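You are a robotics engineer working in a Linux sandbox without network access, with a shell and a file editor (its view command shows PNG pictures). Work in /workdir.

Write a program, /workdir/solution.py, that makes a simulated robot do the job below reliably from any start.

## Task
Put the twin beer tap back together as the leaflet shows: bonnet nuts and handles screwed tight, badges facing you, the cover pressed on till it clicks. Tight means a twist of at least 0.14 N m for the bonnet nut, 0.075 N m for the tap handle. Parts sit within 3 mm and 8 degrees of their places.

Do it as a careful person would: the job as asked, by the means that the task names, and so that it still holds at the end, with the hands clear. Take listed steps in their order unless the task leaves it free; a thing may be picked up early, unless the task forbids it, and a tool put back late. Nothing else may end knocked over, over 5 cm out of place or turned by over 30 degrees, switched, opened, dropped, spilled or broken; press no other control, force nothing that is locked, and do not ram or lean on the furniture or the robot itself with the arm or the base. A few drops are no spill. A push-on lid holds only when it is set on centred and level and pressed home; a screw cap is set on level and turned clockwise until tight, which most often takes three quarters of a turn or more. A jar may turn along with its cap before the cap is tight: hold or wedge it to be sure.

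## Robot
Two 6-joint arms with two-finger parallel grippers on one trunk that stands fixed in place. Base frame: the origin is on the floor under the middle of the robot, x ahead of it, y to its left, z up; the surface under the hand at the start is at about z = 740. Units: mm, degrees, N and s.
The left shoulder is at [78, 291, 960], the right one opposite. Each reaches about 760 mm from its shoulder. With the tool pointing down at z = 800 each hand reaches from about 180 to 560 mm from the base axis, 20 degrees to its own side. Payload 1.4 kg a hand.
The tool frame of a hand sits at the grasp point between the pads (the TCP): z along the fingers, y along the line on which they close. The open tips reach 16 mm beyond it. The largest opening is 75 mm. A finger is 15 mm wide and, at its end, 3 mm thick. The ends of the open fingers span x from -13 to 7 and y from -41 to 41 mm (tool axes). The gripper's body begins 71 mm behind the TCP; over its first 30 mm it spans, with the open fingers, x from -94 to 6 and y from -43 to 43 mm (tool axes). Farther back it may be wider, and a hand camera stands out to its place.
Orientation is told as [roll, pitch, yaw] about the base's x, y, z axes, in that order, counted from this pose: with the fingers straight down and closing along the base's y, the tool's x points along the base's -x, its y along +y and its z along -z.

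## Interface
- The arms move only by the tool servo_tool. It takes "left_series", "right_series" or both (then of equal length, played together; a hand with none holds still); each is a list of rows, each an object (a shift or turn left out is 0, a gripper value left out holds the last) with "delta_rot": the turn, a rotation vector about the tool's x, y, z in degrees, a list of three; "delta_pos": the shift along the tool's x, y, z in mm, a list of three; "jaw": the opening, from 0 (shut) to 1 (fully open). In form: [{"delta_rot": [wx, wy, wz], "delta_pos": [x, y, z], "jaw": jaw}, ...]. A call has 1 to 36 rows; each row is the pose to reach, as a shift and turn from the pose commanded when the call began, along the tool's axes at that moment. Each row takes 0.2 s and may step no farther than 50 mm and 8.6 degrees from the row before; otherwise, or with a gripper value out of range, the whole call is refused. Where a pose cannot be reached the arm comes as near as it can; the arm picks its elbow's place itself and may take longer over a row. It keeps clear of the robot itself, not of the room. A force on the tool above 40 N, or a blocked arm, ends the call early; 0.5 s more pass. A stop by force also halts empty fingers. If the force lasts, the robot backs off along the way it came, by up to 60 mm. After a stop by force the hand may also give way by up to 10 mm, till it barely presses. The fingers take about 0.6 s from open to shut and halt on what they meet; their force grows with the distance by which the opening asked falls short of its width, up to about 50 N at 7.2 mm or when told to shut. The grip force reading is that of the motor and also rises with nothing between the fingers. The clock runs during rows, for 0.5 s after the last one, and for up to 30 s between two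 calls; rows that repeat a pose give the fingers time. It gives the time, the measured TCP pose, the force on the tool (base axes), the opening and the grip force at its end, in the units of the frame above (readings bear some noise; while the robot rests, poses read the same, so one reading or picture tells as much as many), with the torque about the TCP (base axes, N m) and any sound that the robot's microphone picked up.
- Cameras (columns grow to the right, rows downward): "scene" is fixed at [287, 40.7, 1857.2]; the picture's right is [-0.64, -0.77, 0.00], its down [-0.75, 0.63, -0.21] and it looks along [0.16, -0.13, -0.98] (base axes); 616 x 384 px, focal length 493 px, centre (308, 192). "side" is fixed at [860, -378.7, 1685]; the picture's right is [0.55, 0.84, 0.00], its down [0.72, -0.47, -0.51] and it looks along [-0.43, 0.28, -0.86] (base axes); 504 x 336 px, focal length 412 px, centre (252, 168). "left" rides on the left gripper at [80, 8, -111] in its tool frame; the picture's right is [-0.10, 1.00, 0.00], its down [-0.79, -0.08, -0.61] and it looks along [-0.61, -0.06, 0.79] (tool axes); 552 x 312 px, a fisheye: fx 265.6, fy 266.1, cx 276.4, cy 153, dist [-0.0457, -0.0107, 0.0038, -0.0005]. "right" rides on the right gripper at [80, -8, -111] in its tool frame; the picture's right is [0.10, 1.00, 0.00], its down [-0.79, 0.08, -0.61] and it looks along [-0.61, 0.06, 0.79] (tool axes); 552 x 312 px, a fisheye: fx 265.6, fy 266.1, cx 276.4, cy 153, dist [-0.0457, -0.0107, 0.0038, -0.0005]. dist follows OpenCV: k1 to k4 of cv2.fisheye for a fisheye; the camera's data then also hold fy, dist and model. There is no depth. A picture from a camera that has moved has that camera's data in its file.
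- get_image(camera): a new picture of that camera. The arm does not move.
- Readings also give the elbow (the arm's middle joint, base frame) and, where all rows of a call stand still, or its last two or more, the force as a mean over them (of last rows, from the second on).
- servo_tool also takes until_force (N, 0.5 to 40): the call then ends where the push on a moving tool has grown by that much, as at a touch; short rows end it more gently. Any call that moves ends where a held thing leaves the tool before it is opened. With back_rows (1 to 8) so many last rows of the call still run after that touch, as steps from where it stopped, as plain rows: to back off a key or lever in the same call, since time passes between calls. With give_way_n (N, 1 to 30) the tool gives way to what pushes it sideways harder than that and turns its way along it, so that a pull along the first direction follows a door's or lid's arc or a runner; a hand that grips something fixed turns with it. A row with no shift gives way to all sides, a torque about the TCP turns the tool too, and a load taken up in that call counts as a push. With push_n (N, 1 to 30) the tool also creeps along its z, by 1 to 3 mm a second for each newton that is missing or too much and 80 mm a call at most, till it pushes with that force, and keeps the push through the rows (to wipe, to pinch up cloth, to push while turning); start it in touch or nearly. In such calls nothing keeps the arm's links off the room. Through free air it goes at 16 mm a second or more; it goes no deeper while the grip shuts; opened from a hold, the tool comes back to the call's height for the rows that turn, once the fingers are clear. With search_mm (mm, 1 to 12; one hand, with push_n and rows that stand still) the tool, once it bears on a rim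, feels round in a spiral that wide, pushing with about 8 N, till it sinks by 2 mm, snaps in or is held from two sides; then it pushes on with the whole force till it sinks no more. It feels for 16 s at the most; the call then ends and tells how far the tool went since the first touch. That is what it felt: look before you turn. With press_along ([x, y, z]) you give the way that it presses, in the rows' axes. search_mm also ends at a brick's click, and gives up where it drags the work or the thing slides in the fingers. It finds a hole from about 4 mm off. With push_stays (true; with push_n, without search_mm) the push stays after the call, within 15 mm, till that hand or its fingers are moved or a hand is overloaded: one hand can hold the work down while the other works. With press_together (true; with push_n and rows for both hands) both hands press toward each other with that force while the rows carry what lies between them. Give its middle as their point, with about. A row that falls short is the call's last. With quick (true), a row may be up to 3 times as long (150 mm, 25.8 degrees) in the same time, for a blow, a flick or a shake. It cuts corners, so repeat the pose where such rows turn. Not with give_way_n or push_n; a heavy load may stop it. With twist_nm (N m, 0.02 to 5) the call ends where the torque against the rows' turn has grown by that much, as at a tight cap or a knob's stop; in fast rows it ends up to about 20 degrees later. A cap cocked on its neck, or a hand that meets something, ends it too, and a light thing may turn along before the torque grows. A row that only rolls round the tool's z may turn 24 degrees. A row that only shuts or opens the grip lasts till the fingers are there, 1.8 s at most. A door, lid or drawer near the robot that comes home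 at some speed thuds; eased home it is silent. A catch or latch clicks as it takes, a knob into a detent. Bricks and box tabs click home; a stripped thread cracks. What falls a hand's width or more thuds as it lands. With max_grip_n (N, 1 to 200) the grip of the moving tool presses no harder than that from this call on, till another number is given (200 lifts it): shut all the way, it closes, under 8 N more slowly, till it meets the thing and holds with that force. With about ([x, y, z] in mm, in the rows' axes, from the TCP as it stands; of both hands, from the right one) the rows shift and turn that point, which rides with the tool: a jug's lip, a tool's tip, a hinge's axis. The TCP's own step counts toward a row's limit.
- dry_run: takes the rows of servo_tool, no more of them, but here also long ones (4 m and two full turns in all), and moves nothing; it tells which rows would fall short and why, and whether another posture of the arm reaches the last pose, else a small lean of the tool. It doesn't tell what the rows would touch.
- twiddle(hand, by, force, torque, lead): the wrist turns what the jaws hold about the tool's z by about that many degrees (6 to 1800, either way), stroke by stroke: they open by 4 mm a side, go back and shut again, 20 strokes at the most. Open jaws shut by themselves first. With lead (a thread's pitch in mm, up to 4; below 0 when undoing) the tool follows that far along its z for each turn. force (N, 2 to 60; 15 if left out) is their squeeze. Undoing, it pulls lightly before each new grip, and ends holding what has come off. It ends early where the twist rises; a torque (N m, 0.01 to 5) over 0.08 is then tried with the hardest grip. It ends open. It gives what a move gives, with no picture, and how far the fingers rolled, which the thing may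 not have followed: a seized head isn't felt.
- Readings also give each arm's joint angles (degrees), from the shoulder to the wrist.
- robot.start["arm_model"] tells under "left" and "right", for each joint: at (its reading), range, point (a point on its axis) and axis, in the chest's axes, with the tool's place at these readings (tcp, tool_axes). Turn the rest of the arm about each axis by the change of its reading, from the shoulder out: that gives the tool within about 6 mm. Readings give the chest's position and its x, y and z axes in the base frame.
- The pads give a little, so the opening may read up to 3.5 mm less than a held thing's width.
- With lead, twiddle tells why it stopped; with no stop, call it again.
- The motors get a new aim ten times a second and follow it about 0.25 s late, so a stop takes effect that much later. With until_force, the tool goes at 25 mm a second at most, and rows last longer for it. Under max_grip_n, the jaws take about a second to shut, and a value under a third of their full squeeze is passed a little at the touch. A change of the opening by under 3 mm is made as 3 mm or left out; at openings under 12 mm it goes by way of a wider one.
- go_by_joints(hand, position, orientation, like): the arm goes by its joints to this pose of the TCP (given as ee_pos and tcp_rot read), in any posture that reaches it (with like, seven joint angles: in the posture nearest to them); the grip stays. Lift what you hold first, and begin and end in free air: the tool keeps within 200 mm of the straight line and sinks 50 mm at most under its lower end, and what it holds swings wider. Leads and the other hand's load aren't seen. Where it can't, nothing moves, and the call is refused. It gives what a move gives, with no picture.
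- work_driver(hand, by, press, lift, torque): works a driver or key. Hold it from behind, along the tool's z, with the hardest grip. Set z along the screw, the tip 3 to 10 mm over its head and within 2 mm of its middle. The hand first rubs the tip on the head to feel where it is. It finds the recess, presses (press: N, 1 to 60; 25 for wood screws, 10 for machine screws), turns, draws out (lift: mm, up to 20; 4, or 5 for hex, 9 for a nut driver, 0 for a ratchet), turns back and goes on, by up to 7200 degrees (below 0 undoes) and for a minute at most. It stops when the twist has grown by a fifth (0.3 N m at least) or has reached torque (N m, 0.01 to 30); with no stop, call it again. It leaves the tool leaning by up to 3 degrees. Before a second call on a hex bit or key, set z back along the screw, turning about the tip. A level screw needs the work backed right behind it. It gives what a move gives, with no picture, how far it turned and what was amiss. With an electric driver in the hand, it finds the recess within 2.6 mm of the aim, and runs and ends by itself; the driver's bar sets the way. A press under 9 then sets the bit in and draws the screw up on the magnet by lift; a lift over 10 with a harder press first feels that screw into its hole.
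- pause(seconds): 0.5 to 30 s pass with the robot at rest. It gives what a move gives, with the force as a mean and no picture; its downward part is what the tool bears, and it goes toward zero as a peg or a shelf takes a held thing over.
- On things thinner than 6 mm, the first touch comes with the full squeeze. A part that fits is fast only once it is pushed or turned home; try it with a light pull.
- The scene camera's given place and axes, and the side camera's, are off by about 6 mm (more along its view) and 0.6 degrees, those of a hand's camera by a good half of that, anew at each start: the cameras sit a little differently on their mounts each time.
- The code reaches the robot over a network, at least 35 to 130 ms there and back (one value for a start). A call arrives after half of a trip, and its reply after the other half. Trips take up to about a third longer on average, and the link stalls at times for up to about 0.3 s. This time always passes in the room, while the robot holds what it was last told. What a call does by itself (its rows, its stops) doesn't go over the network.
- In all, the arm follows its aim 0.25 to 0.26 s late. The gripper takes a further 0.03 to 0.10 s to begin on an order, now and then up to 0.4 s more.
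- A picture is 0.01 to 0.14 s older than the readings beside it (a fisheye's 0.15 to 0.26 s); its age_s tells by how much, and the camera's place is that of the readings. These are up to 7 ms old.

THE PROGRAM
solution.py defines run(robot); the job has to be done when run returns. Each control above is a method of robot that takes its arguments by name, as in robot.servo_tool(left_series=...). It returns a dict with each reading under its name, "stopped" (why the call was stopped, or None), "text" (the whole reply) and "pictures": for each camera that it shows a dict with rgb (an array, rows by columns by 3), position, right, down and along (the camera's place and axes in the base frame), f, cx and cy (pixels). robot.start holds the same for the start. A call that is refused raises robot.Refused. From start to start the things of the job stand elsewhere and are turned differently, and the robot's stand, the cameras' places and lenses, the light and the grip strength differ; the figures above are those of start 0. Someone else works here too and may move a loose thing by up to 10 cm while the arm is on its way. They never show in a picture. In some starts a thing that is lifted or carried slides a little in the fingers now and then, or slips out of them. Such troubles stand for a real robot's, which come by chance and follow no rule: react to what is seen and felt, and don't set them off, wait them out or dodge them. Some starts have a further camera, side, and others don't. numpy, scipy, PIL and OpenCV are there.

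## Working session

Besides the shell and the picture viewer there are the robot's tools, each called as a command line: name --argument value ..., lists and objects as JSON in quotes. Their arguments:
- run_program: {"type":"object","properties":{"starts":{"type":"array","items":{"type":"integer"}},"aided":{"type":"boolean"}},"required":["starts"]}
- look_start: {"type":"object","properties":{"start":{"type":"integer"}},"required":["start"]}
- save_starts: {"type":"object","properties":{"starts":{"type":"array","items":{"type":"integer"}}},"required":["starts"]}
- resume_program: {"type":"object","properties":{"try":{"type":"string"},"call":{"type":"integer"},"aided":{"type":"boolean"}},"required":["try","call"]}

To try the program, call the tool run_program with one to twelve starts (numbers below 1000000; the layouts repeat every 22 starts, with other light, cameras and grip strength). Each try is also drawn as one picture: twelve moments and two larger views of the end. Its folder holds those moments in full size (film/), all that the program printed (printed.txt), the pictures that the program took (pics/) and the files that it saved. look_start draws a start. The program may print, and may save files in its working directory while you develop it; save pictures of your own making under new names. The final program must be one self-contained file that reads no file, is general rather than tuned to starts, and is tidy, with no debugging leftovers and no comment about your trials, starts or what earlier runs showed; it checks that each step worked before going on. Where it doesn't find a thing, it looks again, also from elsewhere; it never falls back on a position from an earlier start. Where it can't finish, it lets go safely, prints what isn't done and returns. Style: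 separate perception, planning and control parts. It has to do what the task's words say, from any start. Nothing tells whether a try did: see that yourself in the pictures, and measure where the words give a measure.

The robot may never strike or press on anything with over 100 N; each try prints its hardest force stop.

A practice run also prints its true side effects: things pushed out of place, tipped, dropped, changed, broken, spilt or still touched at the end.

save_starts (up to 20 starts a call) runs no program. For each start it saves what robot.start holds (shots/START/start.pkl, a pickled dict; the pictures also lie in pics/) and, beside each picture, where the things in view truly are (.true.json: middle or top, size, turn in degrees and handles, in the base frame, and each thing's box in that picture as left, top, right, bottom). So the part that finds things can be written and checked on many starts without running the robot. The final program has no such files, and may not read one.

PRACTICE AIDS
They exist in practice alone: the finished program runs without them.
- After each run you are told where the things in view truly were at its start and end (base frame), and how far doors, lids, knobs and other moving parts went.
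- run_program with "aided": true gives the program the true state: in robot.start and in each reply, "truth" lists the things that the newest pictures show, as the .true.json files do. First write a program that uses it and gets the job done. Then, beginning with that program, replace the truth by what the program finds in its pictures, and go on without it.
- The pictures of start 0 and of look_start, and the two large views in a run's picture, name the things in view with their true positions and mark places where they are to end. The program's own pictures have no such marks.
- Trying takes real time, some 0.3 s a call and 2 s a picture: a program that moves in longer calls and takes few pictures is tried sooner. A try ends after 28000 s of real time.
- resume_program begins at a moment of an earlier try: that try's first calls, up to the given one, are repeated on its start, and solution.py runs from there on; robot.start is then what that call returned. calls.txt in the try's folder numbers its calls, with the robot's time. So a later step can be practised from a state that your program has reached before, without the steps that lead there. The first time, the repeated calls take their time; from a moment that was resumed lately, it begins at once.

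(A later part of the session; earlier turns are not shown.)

run_program --starts '[26,40,30,33,43,22,28,35]' --aided true

```text
start 26: the program ran to its end; ended at 1524 s after 800 calls; force stops 0; side effects: none; picture: runs/065_start26/film.png
truly, at the start (base frame, mm): seat ring middle [249.0, 481.0, 756.0], turned -26.0 degrees; ball lever middle [297.0, 541.0, 788.0], turned -77.0 degrees; friction ring middle [189.0, 243.0, 744.0], turned -117.0 degrees; beer badge middle [313.0, 468.0, 783.0], turned -77.0 degrees; seat ring middle [561.0, 73.0, 746.0], turned 150.0 degrees; ball lever middle [691.0, 216.0, 788.0], turned -52.0 degrees; friction ring middle [366.0, 258.0, 744.0], turned -81.0 degrees; water badge middle [645.0, 275.0, 783.0], turned -52.0 degrees; bonnet nut middle [222.0, 611.0, 767.0], turned -99.0 degrees; tap handle middle [363.0, 447.0, 751.0], turned -25.0 degrees; bonnet nut middle [581.0, 274.0, 767.0], turned -59.0 degrees; tap handle middle [511.0, 41.0, 751.0], turned -101.0 degrees; manifold cover middle [392.0, 182.0, 747.0], turned -54.0 degrees; parts board middle [257.0, 532.0, 759.0], turned -77.0 degrees; leaflet middle [701.0, 475.0, 873.0], turned -43.0 degrees
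truly, at the end (base frame, mm): ball lever middle [387.0, 401.0, 855.0], turned -47.0 degrees; friction ring middle [387.0, 400.0, 858.0], turned 36.0 degrees; beer badge middle [440.0, 453.0, 861.0], turned -44.0 degrees; ball lever middle [487.0, 302.0, 855.0], turned -46.0 degrees; water badge middle [539.0, 355.0, 861.0], turned -44.0 degrees; bonnet nut middle [387.0, 401.0, 849.0], turned -134.0 degrees; tap handle middle [487.0, 302.0, 922.0], turned -114.0 degrees; bonnet nut middle [486.0, 302.0, 849.0], turned -84.0 degrees; tap handle middle [387.0, 401.0, 922.0], turned -161.0 degrees; manifold cover middle [489.0, 404.0, 843.0], turned -19.0 degrees; parts board middle [250.0, 537.0, 759.0], turned -77.0 degrees

start 40: the program ran to its end; ended at 1648 s after 931 calls; force stops 0; side effects: none; picture: runs/065_start40/film.png
truly, at the start (base frame, mm): seat ring middle [364.0, 112.0, 746.0], turned -4.0 degrees; ball lever middle [540.0, 143.0, 788.0], turned -82.0 degrees; friction ring middle [490.0, 10.0, 750.0], turned -169.0 degrees; beer badge middle [551.0, 69.0, 783.0], turned -82.0 degrees; seat ring middle [443.0, -195.0, 746.0], turned 146.0 degrees; ball lever middle [471.0, -399.0, 788.0], turned -61.0 degrees; friction ring middle [570.0, -217.0, 750.0], turned 154.0 degrees; water badge middle [435.0, -333.0, 783.0], turned -61.0 degrees; bonnet nut middle [429.0, -128.0, 757.0], turned -6.0 degrees; tap handle middle [393.0, 341.0, 751.0], turned 108.0 degrees; bonnet nut middle [393.0, -371.0, 767.0], turned 133.0 degrees; tap handle middle [479.0, -282.0, 750.0], turned 68.0 degrees; manifold cover middle [292.0, -123.0, 747.0], turned -56.0 degrees; parts board middle [500.0, 138.0, 759.0], turned -82.0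 degrees; parts board middle [436.0, -418.0, 759.0], turned -61.0 degrees
truly, at the end (base frame, mm): seat ring middle [457.0, -90.0, 839.0], turned -31.0 degrees; ball lever middle [457.0, -90.0, 855.0], turned -91.0 degrees; friction ring middle [457.0, -91.0, 858.0], turned 99.0 degrees; beer badge middle [533.0, -91.0, 861.0], turned -90.0 degrees; seat ring middle [457.0, -230.0, 839.0], turned 150.0 degrees; ball lever middle [457.0, -230.0, 855.0], turned -92.0 degrees; friction ring middle [457.0, -230.0, 858.0], turned 141.0 degrees; water badge middle [532.0, -230.0, 861.0], turned -92.0 degrees; bonnet nut middle [457.0, -90.0, 849.0], turned -8.0 degrees; tap handle middle [457.0, -90.0, 922.0], turned -129.0 degrees; bonnet nut middle [457.0, -230.0, 849.0], turned 122.0 degrees; tap handle middle [457.0, -230.0, 922.0], turned -101.0 degrees; manifold cover middle [532.0, -160.0, 843.0], turned -96.0 degrees; parts board middle [436.0, -418.0, 759.0], turned -61.0 degrees; parts board middle [500.0, 138.0, 759.0], turned -82.0 degrees

start 30: the program ran to its end; ended at 1396 s after 757 calls; force stops 0; side effects: none; picture: runs/065_start30/film.png
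truly, at the start (base frame, mm): seat ring middle [625.0, 151.0, 746.0], turned -167.0 degrees; ball lever middle [485.0, 177.0, 788.0], turned -87.0 degrees; friction ring middle [413.0, -122.0, 744.0], turned 148.0 degrees; beer badge middle [488.0, 102.0, 783.0], turned -87.0 degrees; seat ring middle [565.0, -363.0, 746.0], turned 26.0 degrees; ball lever middle [464.0, -388.0, 788.0], turned -90.0 degrees; friction ring middle [561.0, -283.0, 744.0], turned -113.0 degrees; water badge middle [464.0, -313.0, 783.0], turned -90.0 degrees; bonnet nut middle [309.0, 24.0, 757.0], turned -73.0 degrees; tap handle middle [301.0, 126.0, 751.0], turned -71.0 degrees; bonnet nut middle [216.0, -329.0, 757.0], turned 118.0 degrees; tap handle middle [276.0, -166.0, 751.0], turned -64.0 degrees; manifold cover middle [262.0, -225.0, 747.0], turned 79.0 degrees; parts board middle [445.0, 175.0, 759.0], turned -87.0 degrees; parts board middle [424.0, -388.0, 759.0], turned -90.0 degrees
truly, at the end (base frame, mm): ball lever middle [456.0, -40.0, 855.0], turned -91.0 degrees; friction ring middle [456.0, -41.0, 858.0], turned 125.0 degrees; beer badge middle [532.0, -40.0, 861.0], turned -90.0 degrees; seat ring middle [457.0, -180.0, 839.0], turned 59.0 degrees; ball lever middle [457.0, -180.0, 855.0], turned -91.0 degrees; friction ring middle [457.0, -180.0, 858.0], turned -91.0 degrees; water badge middle [532.0, -180.0, 861.0], turned -91.0 degrees; bonnet nut middle [457.0, -40.0, 849.0], turned -104.0 degrees; tap handle middle [456.0, -40.0, 922.0], turned -167.0 degrees; bonnet nut middle [457.0, -180.0, 849.0], turned 152.0 degrees; tap handle middle [457.0, -180.0, 922.0], turned -160.0 degrees; manifold cover middle [532.0, -110.0, 843.0], turned 29.0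 degrees; parts board middle [424.0, -388.0, 759.0], turned -90.0 degrees; parts board middle [445.0, 175.0, 759.0], turned -87.0 degrees

start 33: the program ran to its end; ended at 1426 s after 811 calls; force stops 0; side effects: none; picture: runs/065_start33/film.png
truly, at the start (base frame, mm): seat ring middle [284.0, 123.0, 746.0], turned 57.0 degrees; ball lever middle [520.0, 223.0, 788.0], turned -113.0 degrees; friction ring middle [481.0, -63.0, 750.0], turned -75.0 degrees; beer badge middle [490.0, 155.0, 783.0], turned -113.0 degrees; seat ring middle [432.0, -215.0, 756.0], turned 17.0 degrees; ball lever middle [498.0, -331.0, 788.0], turned -92.0 degrees; friction ring middle [350.0, -133.0, 744.0], turned -11.0 degrees; water badge middle [501.0, -256.0, 783.0], turned -92.0 degrees; bonnet nut middle [578.0, 62.0, 761.0], turned -40.0 degrees; tap handle middle [450.0, 287.0, 760.0], turned 164.0 degrees; bonnet nut middle [224.0, -95.0, 757.0], turned 89.0 degrees; tap handle middle [314.0, -381.0, 751.0], turned -178.0 degrees; manifold cover middle [367.0, -37.0, 747.0], turned 62.0 degrees; parts board middle [458.0, -329.0, 759.0], turned -92.0 degrees; parts board middle [483.0, 239.0, 759.0], turned -113.0 degrees
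truly, at the end (base frame, mm): ball lever middle [457.0, 9.0, 855.0], turned -92.0 degrees; friction ring middle [457.0, 10.0, 858.0], turned -38.0 degrees; beer badge middle [532.0, 10.0, 861.0], turned -89.0 degrees; ball lever middle [458.0, -130.0, 855.0], turned -91.0 degrees; friction ring middle [458.0, -130.0, 858.0], turned -19.0 degrees; water badge middle [532.0, -131.0, 861.0], turned -90.0 degrees; bonnet nut middle [457.0, -130.0, 849.0], turned -152.0 degrees; tap handle middle [457.0, 9.0, 922.0], turned 151.0 degrees; bonnet nut middle [457.0, 10.0, 849.0], turned 144.0 degrees; tap handle middle [458.0, -130.0, 922.0], turned -151.0 degrees; manifold cover middle [532.0, -60.0, 843.0], turned 52.0 degrees; parts board middle [458.0, -329.0, 759.0], turned -92.0 degrees; parts board middle [483.0, 239.0, 759.0], turned -113.0 degrees

start 43: the program ran to its end; ended at 1565 s after 865 calls; force stops 0; side effects: none; picture: runs/065_start43/film.png
truly, at the start (base frame, mm): seat ring middle [564.0, 27.0, 746.0], turned 13.0 degrees; ball lever middle [487.0, 155.0, 788.0], turned -90.0 degrees; friction ring middle [405.0, 298.0, 744.0], turned 40.0 degrees; beer badge middle [487.0, 80.0, 783.0], turned -90.0 degrees; seat ring middle [311.0, -83.0, 746.0], turned -125.0 degrees; ball lever middle [459.0, -357.0, 788.0], turned -90.0 degrees; friction ring middle [620.0, -469.0, 744.0], turned -53.0 degrees; water badge middle [458.0, -282.0, 783.0], turned -90.0 degrees; bonnet nut middle [276.0, 304.0, 757.0], turned -163.0 degrees; tap handle middle [323.0, 88.0, 751.0], turned -88.0 degrees; bonnet nut middle [493.0, -451.0, 767.0], turned 1.0 degrees; tap handle middle [466.0, -551.0, 751.0], turned -152.0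 degrees; manifold cover middle [614.0, 181.0, 747.0], turned -69.0 degrees; parts board middle [447.0, 155.0, 759.0], turned -90.0 degrees; parts board middle [419.0, -357.0, 759.0], turned -90.0 degrees
truly, at the end (base frame, mm): ball lever middle [456.0, -41.0, 855.0], turned -91.0 degrees; friction ring middle [456.0, -40.0, 858.0], turned -11.0 degrees; beer badge middle [532.0, -40.0, 861.0], turned -89.0 degrees; ball lever middle [456.0, -180.0, 855.0], turned -92.0 degrees; friction ring middle [456.0, -180.0, 858.0], turned -49.0 degrees; water badge middle [532.0, -181.0, 861.0], turned -91.0 degrees; bonnet nut middle [457.0, -180.0, 849.0], turned 39.0 degrees; tap handle middle [456.0, -41.0, 922.0], turned -150.0 degrees; bonnet nut middle [457.0, -40.0, 849.0], turned 50.0 degrees; tap handle middle [456.0, -180.0, 922.0], turned -167.0 degrees; manifold cover middle [532.0, -110.0, 843.0], turned -48.0 degrees; parts board middle [419.0, -357.0, 759.0], turned -90.0 degrees; parts board middle [447.0, 155.0, 759.0], turned -90.0 degrees

start 22: the program ran to its end; ended at 1707 s after 942 calls; force stops 0; side effects: none; picture: runs/065_start22/film.png
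truly, at the start (base frame, mm): seat ring middle [669.0, 201.0, 746.0], turned -77.0 degrees; ball lever middle [547.0, 189.0, 788.0], turned -85.0 degrees; friction ring middle [512.0, -75.0, 744.0], turned -126.0 degrees; beer badge middle [553.0, 114.0, 783.0], turned -85.0 degrees; seat ring middle [540.0, -192.0, 749.0], turned 3.0 degrees; ball lever middle [542.0, -339.0, 788.0], turned -89.0 degrees; friction ring middle [329.0, -373.0, 744.0], turned -37.0 degrees; water badge middle [540.0, -264.0, 783.0], turned -89.0 degrees; bonnet nut middle [431.0, -10.0, 757.0], turned -172.0 degrees; tap handle middle [455.0, 322.0, 755.0], turned 47.0 degrees; bonnet nut middle [366.0, -233.0, 757.0], turned 152.0 degrees; tap handle middle [508.0, -372.0, 761.0], turned 179.0 degrees; manifold cover middle [438.0, -75.0, 747.0], turned -50.0 degrees; parts board middle [507.0, 186.0, 759.0], turned -85.0 degrees; parts board middle [502.0, -340.0, 759.0], turned -89.0 degrees
truly, at the end (base frame, mm): ball lever middle [506.0, 10.0, 855.0], turned -91.0 degrees; beer badge middle [583.0, 10.0, 861.0], turned -91.0 degrees; ball lever middle [507.0, -130.0, 855.0], turned -91.0 degrees; water badge middle [582.0, -130.0, 861.0], turned -90.0 degrees; bonnet nut middle [507.0, 10.0, 849.0], turned -162.0 degrees; tap handle middle [506.0, 11.0, 922.0], turned 155.0 degrees; bonnet nut middle [507.0, -130.0, 849.0], turned 152.0 degrees; tap handle middle [507.0, -130.0, 922.0], turned 113.0 degrees; manifold cover middle [582.0, -60.0, 843.0], turned -60.0 degrees; parts board middle [502.0, -340.0, 759.0], turned -89.0 degrees; parts board middle [507.0, 185.0, 759.0], turned -86.0 degrees

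start 28: the program ran to its end; ended at 1579 s after 939 calls; force stops 0; side effects: none; picture: runs/065_start28/film.png
truly, at the start (base frame, mm): seat ring middle [456.0, 319.0, 756.0], turned 29.0 degrees; ball lever middle [463.0, 233.0, 788.0], turned -63.0 degrees; friction ring middle [384.0, -11.0, 744.0], turned 25.0 degrees; beer badge middle [497.0, 167.0, 783.0], turned -63.0 degrees; seat ring middle [436.0, -456.0, 746.0], turned 15.0 degrees; ball lever middle [587.0, -325.0, 788.0], turned -90.0 degrees; friction ring middle [473.0, -79.0, 744.0], turned 169.0 degrees; water badge middle [587.0, -250.0, 783.0], turned -90.0 degrees; bonnet nut middle [528.0, -33.0, 757.0], turned 47.0 degrees; tap handle middle [465.0, 132.0, 760.0], turned 98.0 degrees; bonnet nut middle [513.0, -179.0, 756.0], turned -8.0 degrees; tap handle middle [675.0, -304.0, 751.0], turned -157.0 degrees; manifold cover middle [364.0, -214.0, 747.0], turned -128.0 degrees; parts board middle [427.0, 215.0, 759.0], turned -63.0 degrees; parts board middle [547.0, -325.0, 759.0], turned -90.0 degrees
truly, at the end (base frame, mm): ball lever middle [556.0, 10.0, 855.0], turned -91.0 degrees; beer badge middle [632.0, 10.0, 861.0], turned -91.0 degrees; ball lever middle [556.0, -131.0, 855.0], turned -91.0 degrees; water badge middle [632.0, -130.0, 861.0], turned -90.0 degrees; bonnet nut middle [557.0, 10.0, 849.0], turned 47.0 degrees; tap handle middle [556.0, 10.0, 922.0], turned 124.0 degrees; bonnet nut middle [557.0, -130.0, 849.0], turned -143.0 degrees; tap handle middle [556.0, -131.0, 922.0], turned -176.0 degrees; manifold cover middle [632.0, -60.0, 843.0], turned -119.0 degrees; parts board middle [427.0, 215.0, 759.0], turned -63.0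 degrees; parts board middle [547.0, -325.0, 759.0], turned -90.0 degrees

start 35: the program ran to its end; ended at 1716 s after 960 calls; force stops 0; side effects: none; picture: runs/065_start35/film.png
truly, at the start (base frame, mm): seat ring middle [482.0, -32.0, 746.0], turned 126.0 degrees; ball lever middle [544.0, 125.0, 788.0], turned -113.0 degrees; friction ring middle [351.0, -187.0, 744.0], turned 137.0 degrees; beer badge middle [514.0, 56.0, 783.0], turned -113.0 degrees; seat ring middle [437.0, -134.0, 746.0], turned 143.0 degrees; ball lever middle [537.0, -425.0, 788.0], turned -90.0 degrees; friction ring middle [437.0, -354.0, 754.0], turned 66.0 degrees; water badge middle [537.0, -350.0, 783.0], turned -90.0 degrees; bonnet nut middle [362.0, 87.0, 756.0], turned 65.0 degrees; tap handle middle [575.0, 69.0, 758.0], turned -69.0 degrees; bonnet nut middle [610.0, -527.0, 757.0], turned 54.0 degrees; tap handle middle [309.0, -219.0, 751.0], turned 69.0 degrees; manifold cover middle [333.0, -315.0, 747.0], turned 33.0 degrees; parts board middle [497.0, -425.0, 759.0], turned -90.0 degrees; parts board middle [507.0, 140.0, 759.0], turned -113.0 degrees
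truly, at the end (base frame, mm): ball lever middle [506.0, -91.0, 855.0], turned -90.0 degrees; beer badge middle [582.0, -91.0, 861.0], turned -90.0 degrees; ball lever middle [506.0, -231.0, 855.0], turned -91.0 degrees; water badge middle [581.0, -230.0, 861.0], turned -91.0 degrees; bonnet nut middle [507.0, -90.0, 849.0], turned 11.0 degrees; tap handle middle [506.0, -91.0, 922.0], turned 52.0 degrees; bonnet nut middle [507.0, -230.0, 849.0], turned 74.0 degrees; tap handle middle [506.0, -231.0, 922.0], turned -102.0 degrees; manifold cover middle [582.0, -160.0, 843.0], turned 3.0 degrees; parts board middle [497.0, -425.0, 759.0], turned -90.0 degrees; parts board middle [507.0, 140.0, 759.0], turned -113.0 degrees
```

```bash
cd /workdir; awk '{if($2>m)m=$2; if($4>p)p=$4} END{print "max used",m,"procs",p}' /tmp/mon.txt; cat dev/sum.sh; dev/sum.sh 065 600; grep -h "CHECKPOINT 0 " runs/065*/log.txt; grep -c "RESYNC" runs/065*/log.txt; grep -h "('lev'" runs/065*/log.txt | grep -o "'lev', [0-9]*" | sort | uniq -c
```

```text
max used 3482 procs 25
#!/bin/bash
# sum.sh run : the steps that were not plain
for d in /workdir/runs/$1_start*; do echo "== $(basename $d) $(grep CHECKPOINT $d/log.txt | tail -1 | cut -c11-70)"; grep -E "^(STEP|TROUBLE|Route|SLID|TRY edge|refind)|left the tool" $d/log.txt | sed -E 's/.*left the tool.*/DROP/; s/^TROUBLE.* (left|right) (the|no|there|a) /!\2 /; s/^TRY edge.*/e/; s/^Route //; s/^SLID/S/; s/[(),\x27]//g; s/\.0\b//g' | cut -c1-75 | awk '/^STEP/{printf "\n%s: ", substr($0,6); next}{printf "%s | ", $0}' | grep -E "!|rest|drag|inf|DROP|e \| e \| e" | cut -c1-${2:-600}; done
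== 065_start22  0 call 941 real 1214 cpu 183 rss 452
seat ring left: seat fit 1.13 left 31 30 [85 260 6] 1 | S | e | e | e | e | e | e | e | e | e | e | e | e | e | e | !the seat ring does not go into its place | seat fit 0.78 left 20 20 [-273 -9 6] 1 | e | 
seat ring right: seat rest 4.94 right 0 0 [-42 -133 9] 90 | seat fit 2.44 left 20 70 [-267 28 9] 90 | e | S | S | S | e | 
friction ring left: fric drag 2.58 right 49 49 [-70 -15 4] 0 | fric fit 1.24 left 40 40 [-116 -20 4] 0 | e | 
handle right: hand fit 0.83 right 7 80 [-73 -316 20] 87 | DROP | !the right hand was stopped on its way | hand fit 2.34 right 20 70 [78 -267 10] 87 | e | 
== 065_start26  0 call 799 real 1088 cpu 172 rss 383
friction ring left: fric drag 2.73 left 41 41 [-326 98 4] 0 | fric fit 3.59 left 20 20 [-303 67 4] 1 | e | 
bonnet nut right: bonn fit 0.95 left 10 10 [-28 -158 27] 1 | refind [0.7 0.67] | DROP | 
handle left: hand inf [-459 17 10] 87 | !no hand can take the handle from where it lies | hand fit 1.73 left 37 50 [-242 -273 11] 87 | e | e | S | 
handle right: hand inf [-57 119 10] 87 | !no hand can take the handle from where it lies | hand rest 3.53 left 25 27 [-60 120 16] 88 | !the handle is no longer where it was | hand drag 2.82 left 19 19 [-60 120 10] 87 | hand fit 3.79 left 28 70 [-42 154 13] 89 | e | 
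== 065_start28  0 call 938 real 1166 cpu 172 rss 451
bonnet nut right: bonn rest 4.39 right 41 41 [-119 -118 17] 90 | bonn fit 1.87 right 22 70 [-311 29 17] 89 | refind [0.67 0.65] | 
handle left: hand fit 1.32 left 12 80 [-165 193 20] 88 | DROP | !the handle slipped out of the fingers | hand fit 1.57 left 12 80 [-156 189 20] 88 | e | 
handle right: hand rest 3.63 right 33 31 [44 -244 10] 87 | hand fit 0.57 right 7 80 [-285 -14 10] 87 | e | 
badge left: badg fit 1.91 left 41 41 [-135 227 44] 0 | e | refind [0.69 0.64] | !the badge sits askew | badg fit 3.65 left 52 48 [-3 70 122] 5 | e | refind [0.69 0.65] | 
badge right: badg fit 1.91 right 41 41 [-45 -190 44] 0 | e | e | refind [0.74 0.72] | !the badge sits askew | badg fit 5.86 right 52 48 [-3 -70 120] 5 | e | e | e | refind [0.74 0.71] | 
== 065_start30  0 call 756 real 990 cpu 136 rss 448
friction ring left: fric fit 1.23 left 30 30 [-119 -12 4] 0 | !the friction ring is no longer where it was | fric fit 0.83 right 20 20 [-184 6 4] 0 | e | 
bonnet nut right: bonn rest 2.32 right 31 30 [-317 -219 17] 2 | bonn fit 0.71 right 10 10 [-218 78 18] 0 | refind [0.64 0.61] | 
== 065_start33  0 call 810 real 1051 cpu 151 rss 451
seat ring right: seat fit 0.71 right 11 10 [-100 -155 16] 1 | e | e | e | 
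bonnet nut left: bonn fit 1.99 left 44 40 [47 124 18] 4 | !the left hand cannot reach that far | bonn rest 2.83 right 30 30 [-308 -35 17] 0 | bonn fit 0.86 left 20 20 [-193 -1 18] 0 | refind [0.67 0.64] | 
bonnet nut right: bonn rest 2.04 left 21 20 [47 122 20] 12 | bonn fit 0.72 right 9 10 [-238 63 17] 1 | refind [0.65 0.62] | 
== 065_start35  0 call 959 real 1320 cpu 191 rss 448
handle left: hand fit 2.4 left 28 50 [-5 228 16] 78 | e | e | S | e | e | S | e | e | e | e | e | e | e | e | e | e | !the handle does not go into its place | hand fit 2.48 left 38 50 [-199 515 11] 88 | e | S | 
== 065_start40  0 call 930 real 1150 cpu 186 rss 495
friction ring left: fric rest 3.85 left 23 20 [-42 170 10] 89 | fric fit 0.77 right 20 20 [-226 207 4] 1 | e | 
friction ring right: fric drag 16.56 right 32 32 [38 -57 10] 0 | fric drag 3.49 right 34 34 [46 -97 7] 20 | !the right hand cannot reach that far | fric fit 2.31 right 13 50 [44 -110 11] 38 | !the right hand met something | fric rest 3.01 right 14 35 [46 -109 7] 23 | fric fit 0.7 right 10 10 [-248 160 4] 0 | e | 
handle right: hand rest 2.95 right 12 10 [-52 -122 10] 87 | hand fit 0.78 left 18 70 [-252 163 10] 88 | e | e | 
== 065_start43  0 call 864 real 1118 cpu 172 rss 450
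bonnet nut left: bonn fit 1.35 right 39 40 [-257 414 17] 1 | !the right hand was stopped on its way | bonn fit 0.79 right 20 20 [-39 -340 28] 0 | refind [0.69 0.66] | 
bonnet nut right: bonn fit 1.36 right 39 40 [-257 414 17] 1 | !the right hand was stopped on its way | bonn fit 2.05 right 39 40 [-257 414 17] 1 | !the right hand was stopped on its way | bonn fit 1.73 right 40 40 [-257 414 17] 0 | !the right hand was stopped on its way | bonn fit 2.1 right 39 40 [-257 414 17] 1 | !the right hand was stopped on its way | bonn fit 2.41 right 40 40 [-257 414 17] 0 | !the right hand was stopped on its way | bonn fit 2.82 right 39 40 [-257 414 17] 1 | !the right hand was stopped on its way | bonn fit 2.86 left 49 50 [-257 414 17] 1 | refind [0.7 0.67] | 
CHECKPOINT 0 call 941 real 1214 cpu 183 rss 452
CHECKPOINT 0 call 799 real 1088 cpu 172 rss 383
CHECKPOINT 0 call 938 real 1166 cpu 172 rss 451
CHECKPOINT 0 call 756 real 990 cpu 136 rss 448
CHECKPOINT 0 call 810 real 1051 cpu 151 rss 451
CHECKPOINT 0 call 959 real 1320 cpu 191 rss 448
CHECKPOINT 0 call 930 real 1150 cpu 186 rss 495
CHECKPOINT 0 call 864 real 1118 cpu 172 rss 450
runs/065_start22/log.txt:0
runs/065_start26/log.txt:4
runs/065_start28/log.txt:0
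runs/065_start30/log.txt:0
runs/065_start33/log.txt:1
runs/065_start35/log.txt:0
runs/065_start40/log.txt:0
runs/065_start43/log.txt:0
      1 'lev', 11
     10 'lev', 3
      2 'lev', 6
      1 'lev', 9
```

```bash
cd /workdir && ls && wc -l src/*.py dev/dbg.py && cat dev/build.sh && cat src/z_run.py && ps aux | head -30 && free -m
```

```text
__pycache__
dev
pics
runs
shots
solution.py
src
start0
v
   325 src/a_geometry.py
   156 src/b_models.py
   258 src/c_fit.py
   406 src/d_survey.py
   237 src/e_parts.py
   141 src/m_paths.py
   341 src/n_grasps.py
   174 src/p_arm.py
   225 src/q_cell.py
   283 src/r_carry.py
   127 src/s_fasten.py
   166 src/t_job.py
    18 src/z_run.py
    71 dev/dbg.py
  2928 total
#!/bin/bash
# usage: build.sh experiment.py  -> solution.py
cd /workdir; cat src/[a-y]_*.py dev/dbg.py ${1:-src/z_run.py} > solution.py; python -m py_compile solution.py && wc -l solution.py


def run(robot):
    robot = Counted(robot)  # DBG
    cell = Cell(robot)
    job = Job(cell)
    try:
        cell.look_round()
        checkpoint(job, len(job.steps))  # DBG
        job.work()
    except (Trouble, robot.Refused) as trouble:
        print("Stopped: %s." % trouble)
        print("Not done: %s." % ", ".join(kind.name if kind is COVER else "%s %s" % (side, kind.name) for kind, side in job.steps))
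    for arm in cell.arms.values():
        try:
            cell.park(arm)
        except (Trouble, robot.Refused) as trouble:
            print("The %s hand could not be parked: %s." % (arm.side, trouble))
USER       PID %CPU %MEM    VSZ   RSS TTY      STAT START   TIME COMMAND
root         1  0.4  0.3  68204 15176 ?        S<Ll Dec27   2:45 /process_api --firecracker-init --addr 0.0.0.0:2024 --max-ws-buffer-size 32768 --block-local-connections --log-vsock-port 5002 --control-vsock-port 5001 --listen-vsock-port 2024 --tcp-readiness-only --auth-required
root         2  0.0  0.0      0     0 ?        S    Dec27   0:00 [kthreadd]
root         3  0.0  0.0      0     0 ?        S    Dec27   0:00 [pool_workqueue_release]
root         4  0.0  0.0      0     0 ?        I<   Dec27   0:00 [kworker/R-rcu_gp]
root         5  0.0  0.0      0     0 ?        I<   Dec27   0:00 [kworker/R-sync_wq]
root         6  0.0  0.0      0     0 ?        I<   Dec27   0:00 [kworker/R-kvfree_rcu_reclaim]
root         7  0.0  0.0      0     0 ?        I<   Dec27   0:00 [kworker/R-slub_flushwq]
root         8  0.0  0.0      0     0 ?        I<   Dec27   0:00 [kworker/R-netns]
root        10  0.0  0.0      0     0 ?        I<   Dec27   0:00 [kworker/0:0H-kblockd]
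root        13  0.0  0.0      0     0 ?        I<   Dec27   0:00 [kworker/R-mm_percpu_wq]
root        14  0.0  0.0      0     0 ?        S    Dec27   0:00 [ksoftirqd/0]
root        15  0.0  0.0      0     0 ?        I    Dec27   0:05 [rcu_preempt]
root        16  0.0  0.0      0     0 ?        S    Dec27   0:00 [rcu_exp_par_gp_kthread_worker/0]
root        17  0.0  0.0      0     0 ?        S    Dec27   0:00 [rcu_exp_gp_kthread_worker]
root        18  0.0  0.0      0     0 ?        S    Dec27   0:00 [migration/0]
root        19  0.0  0.0      0     0 ?        I<   Dec27   0:00 [kworker/R-vmap_drain]
root        20  0.0  0.0      0     0 ?        I<   Dec27   0:00 [kworker/R-vmap_drain_helpers]
root        21  0.0  0.0      0     0 ?        S    Dec27   0:00 [cpuhp/0]
root        22  0.0  0.0      0     0 ?        S    Dec27   0:00 [cpuhp/1]
root        23  0.0  0.0      0     0 ?        S    Dec27   0:00 [migration/1]
root        24  0.0  0.0      0     0 ?        S    Dec27   0:00 [ksoftirqd/1]
root        26  0.0  0.0      0     0 ?        I<   Dec27   0:00 [kworker/1:0H-kblockd]
root        27  0.0  0.0      0     0 ?        S    Dec27   0:00 [kdevtmpfs]
root        28  0.0  0.0      0     0 ?        I<   Dec27   0:00 [kworker/R-inet_frag_wq]
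root        29  0.0  0.0      0     0 ?        I    Dec27   0:00 [rcu_tasks_kthread]
root        30  0.0  0.0      0     0 ?        I    Dec27   0:00 [rcu_tasks_rude_kthread]
root        31  0.0  0.0      0     0 ?        I<   Dec27   0:00 [kworker/R-cgroup_pidlist_destroy]
root        32  0.0  0.0      0     0 ?        S    Dec27   0:00 [kauditd]
root        33  0.0  0.0      0     0 ?        S<   Dec27   0:00 [pr/ttyS0]
               total        used        free      shared  buff/cache   available
Mem:            3984         379        3278          13         586        3605
Swap:              0           0           0
```

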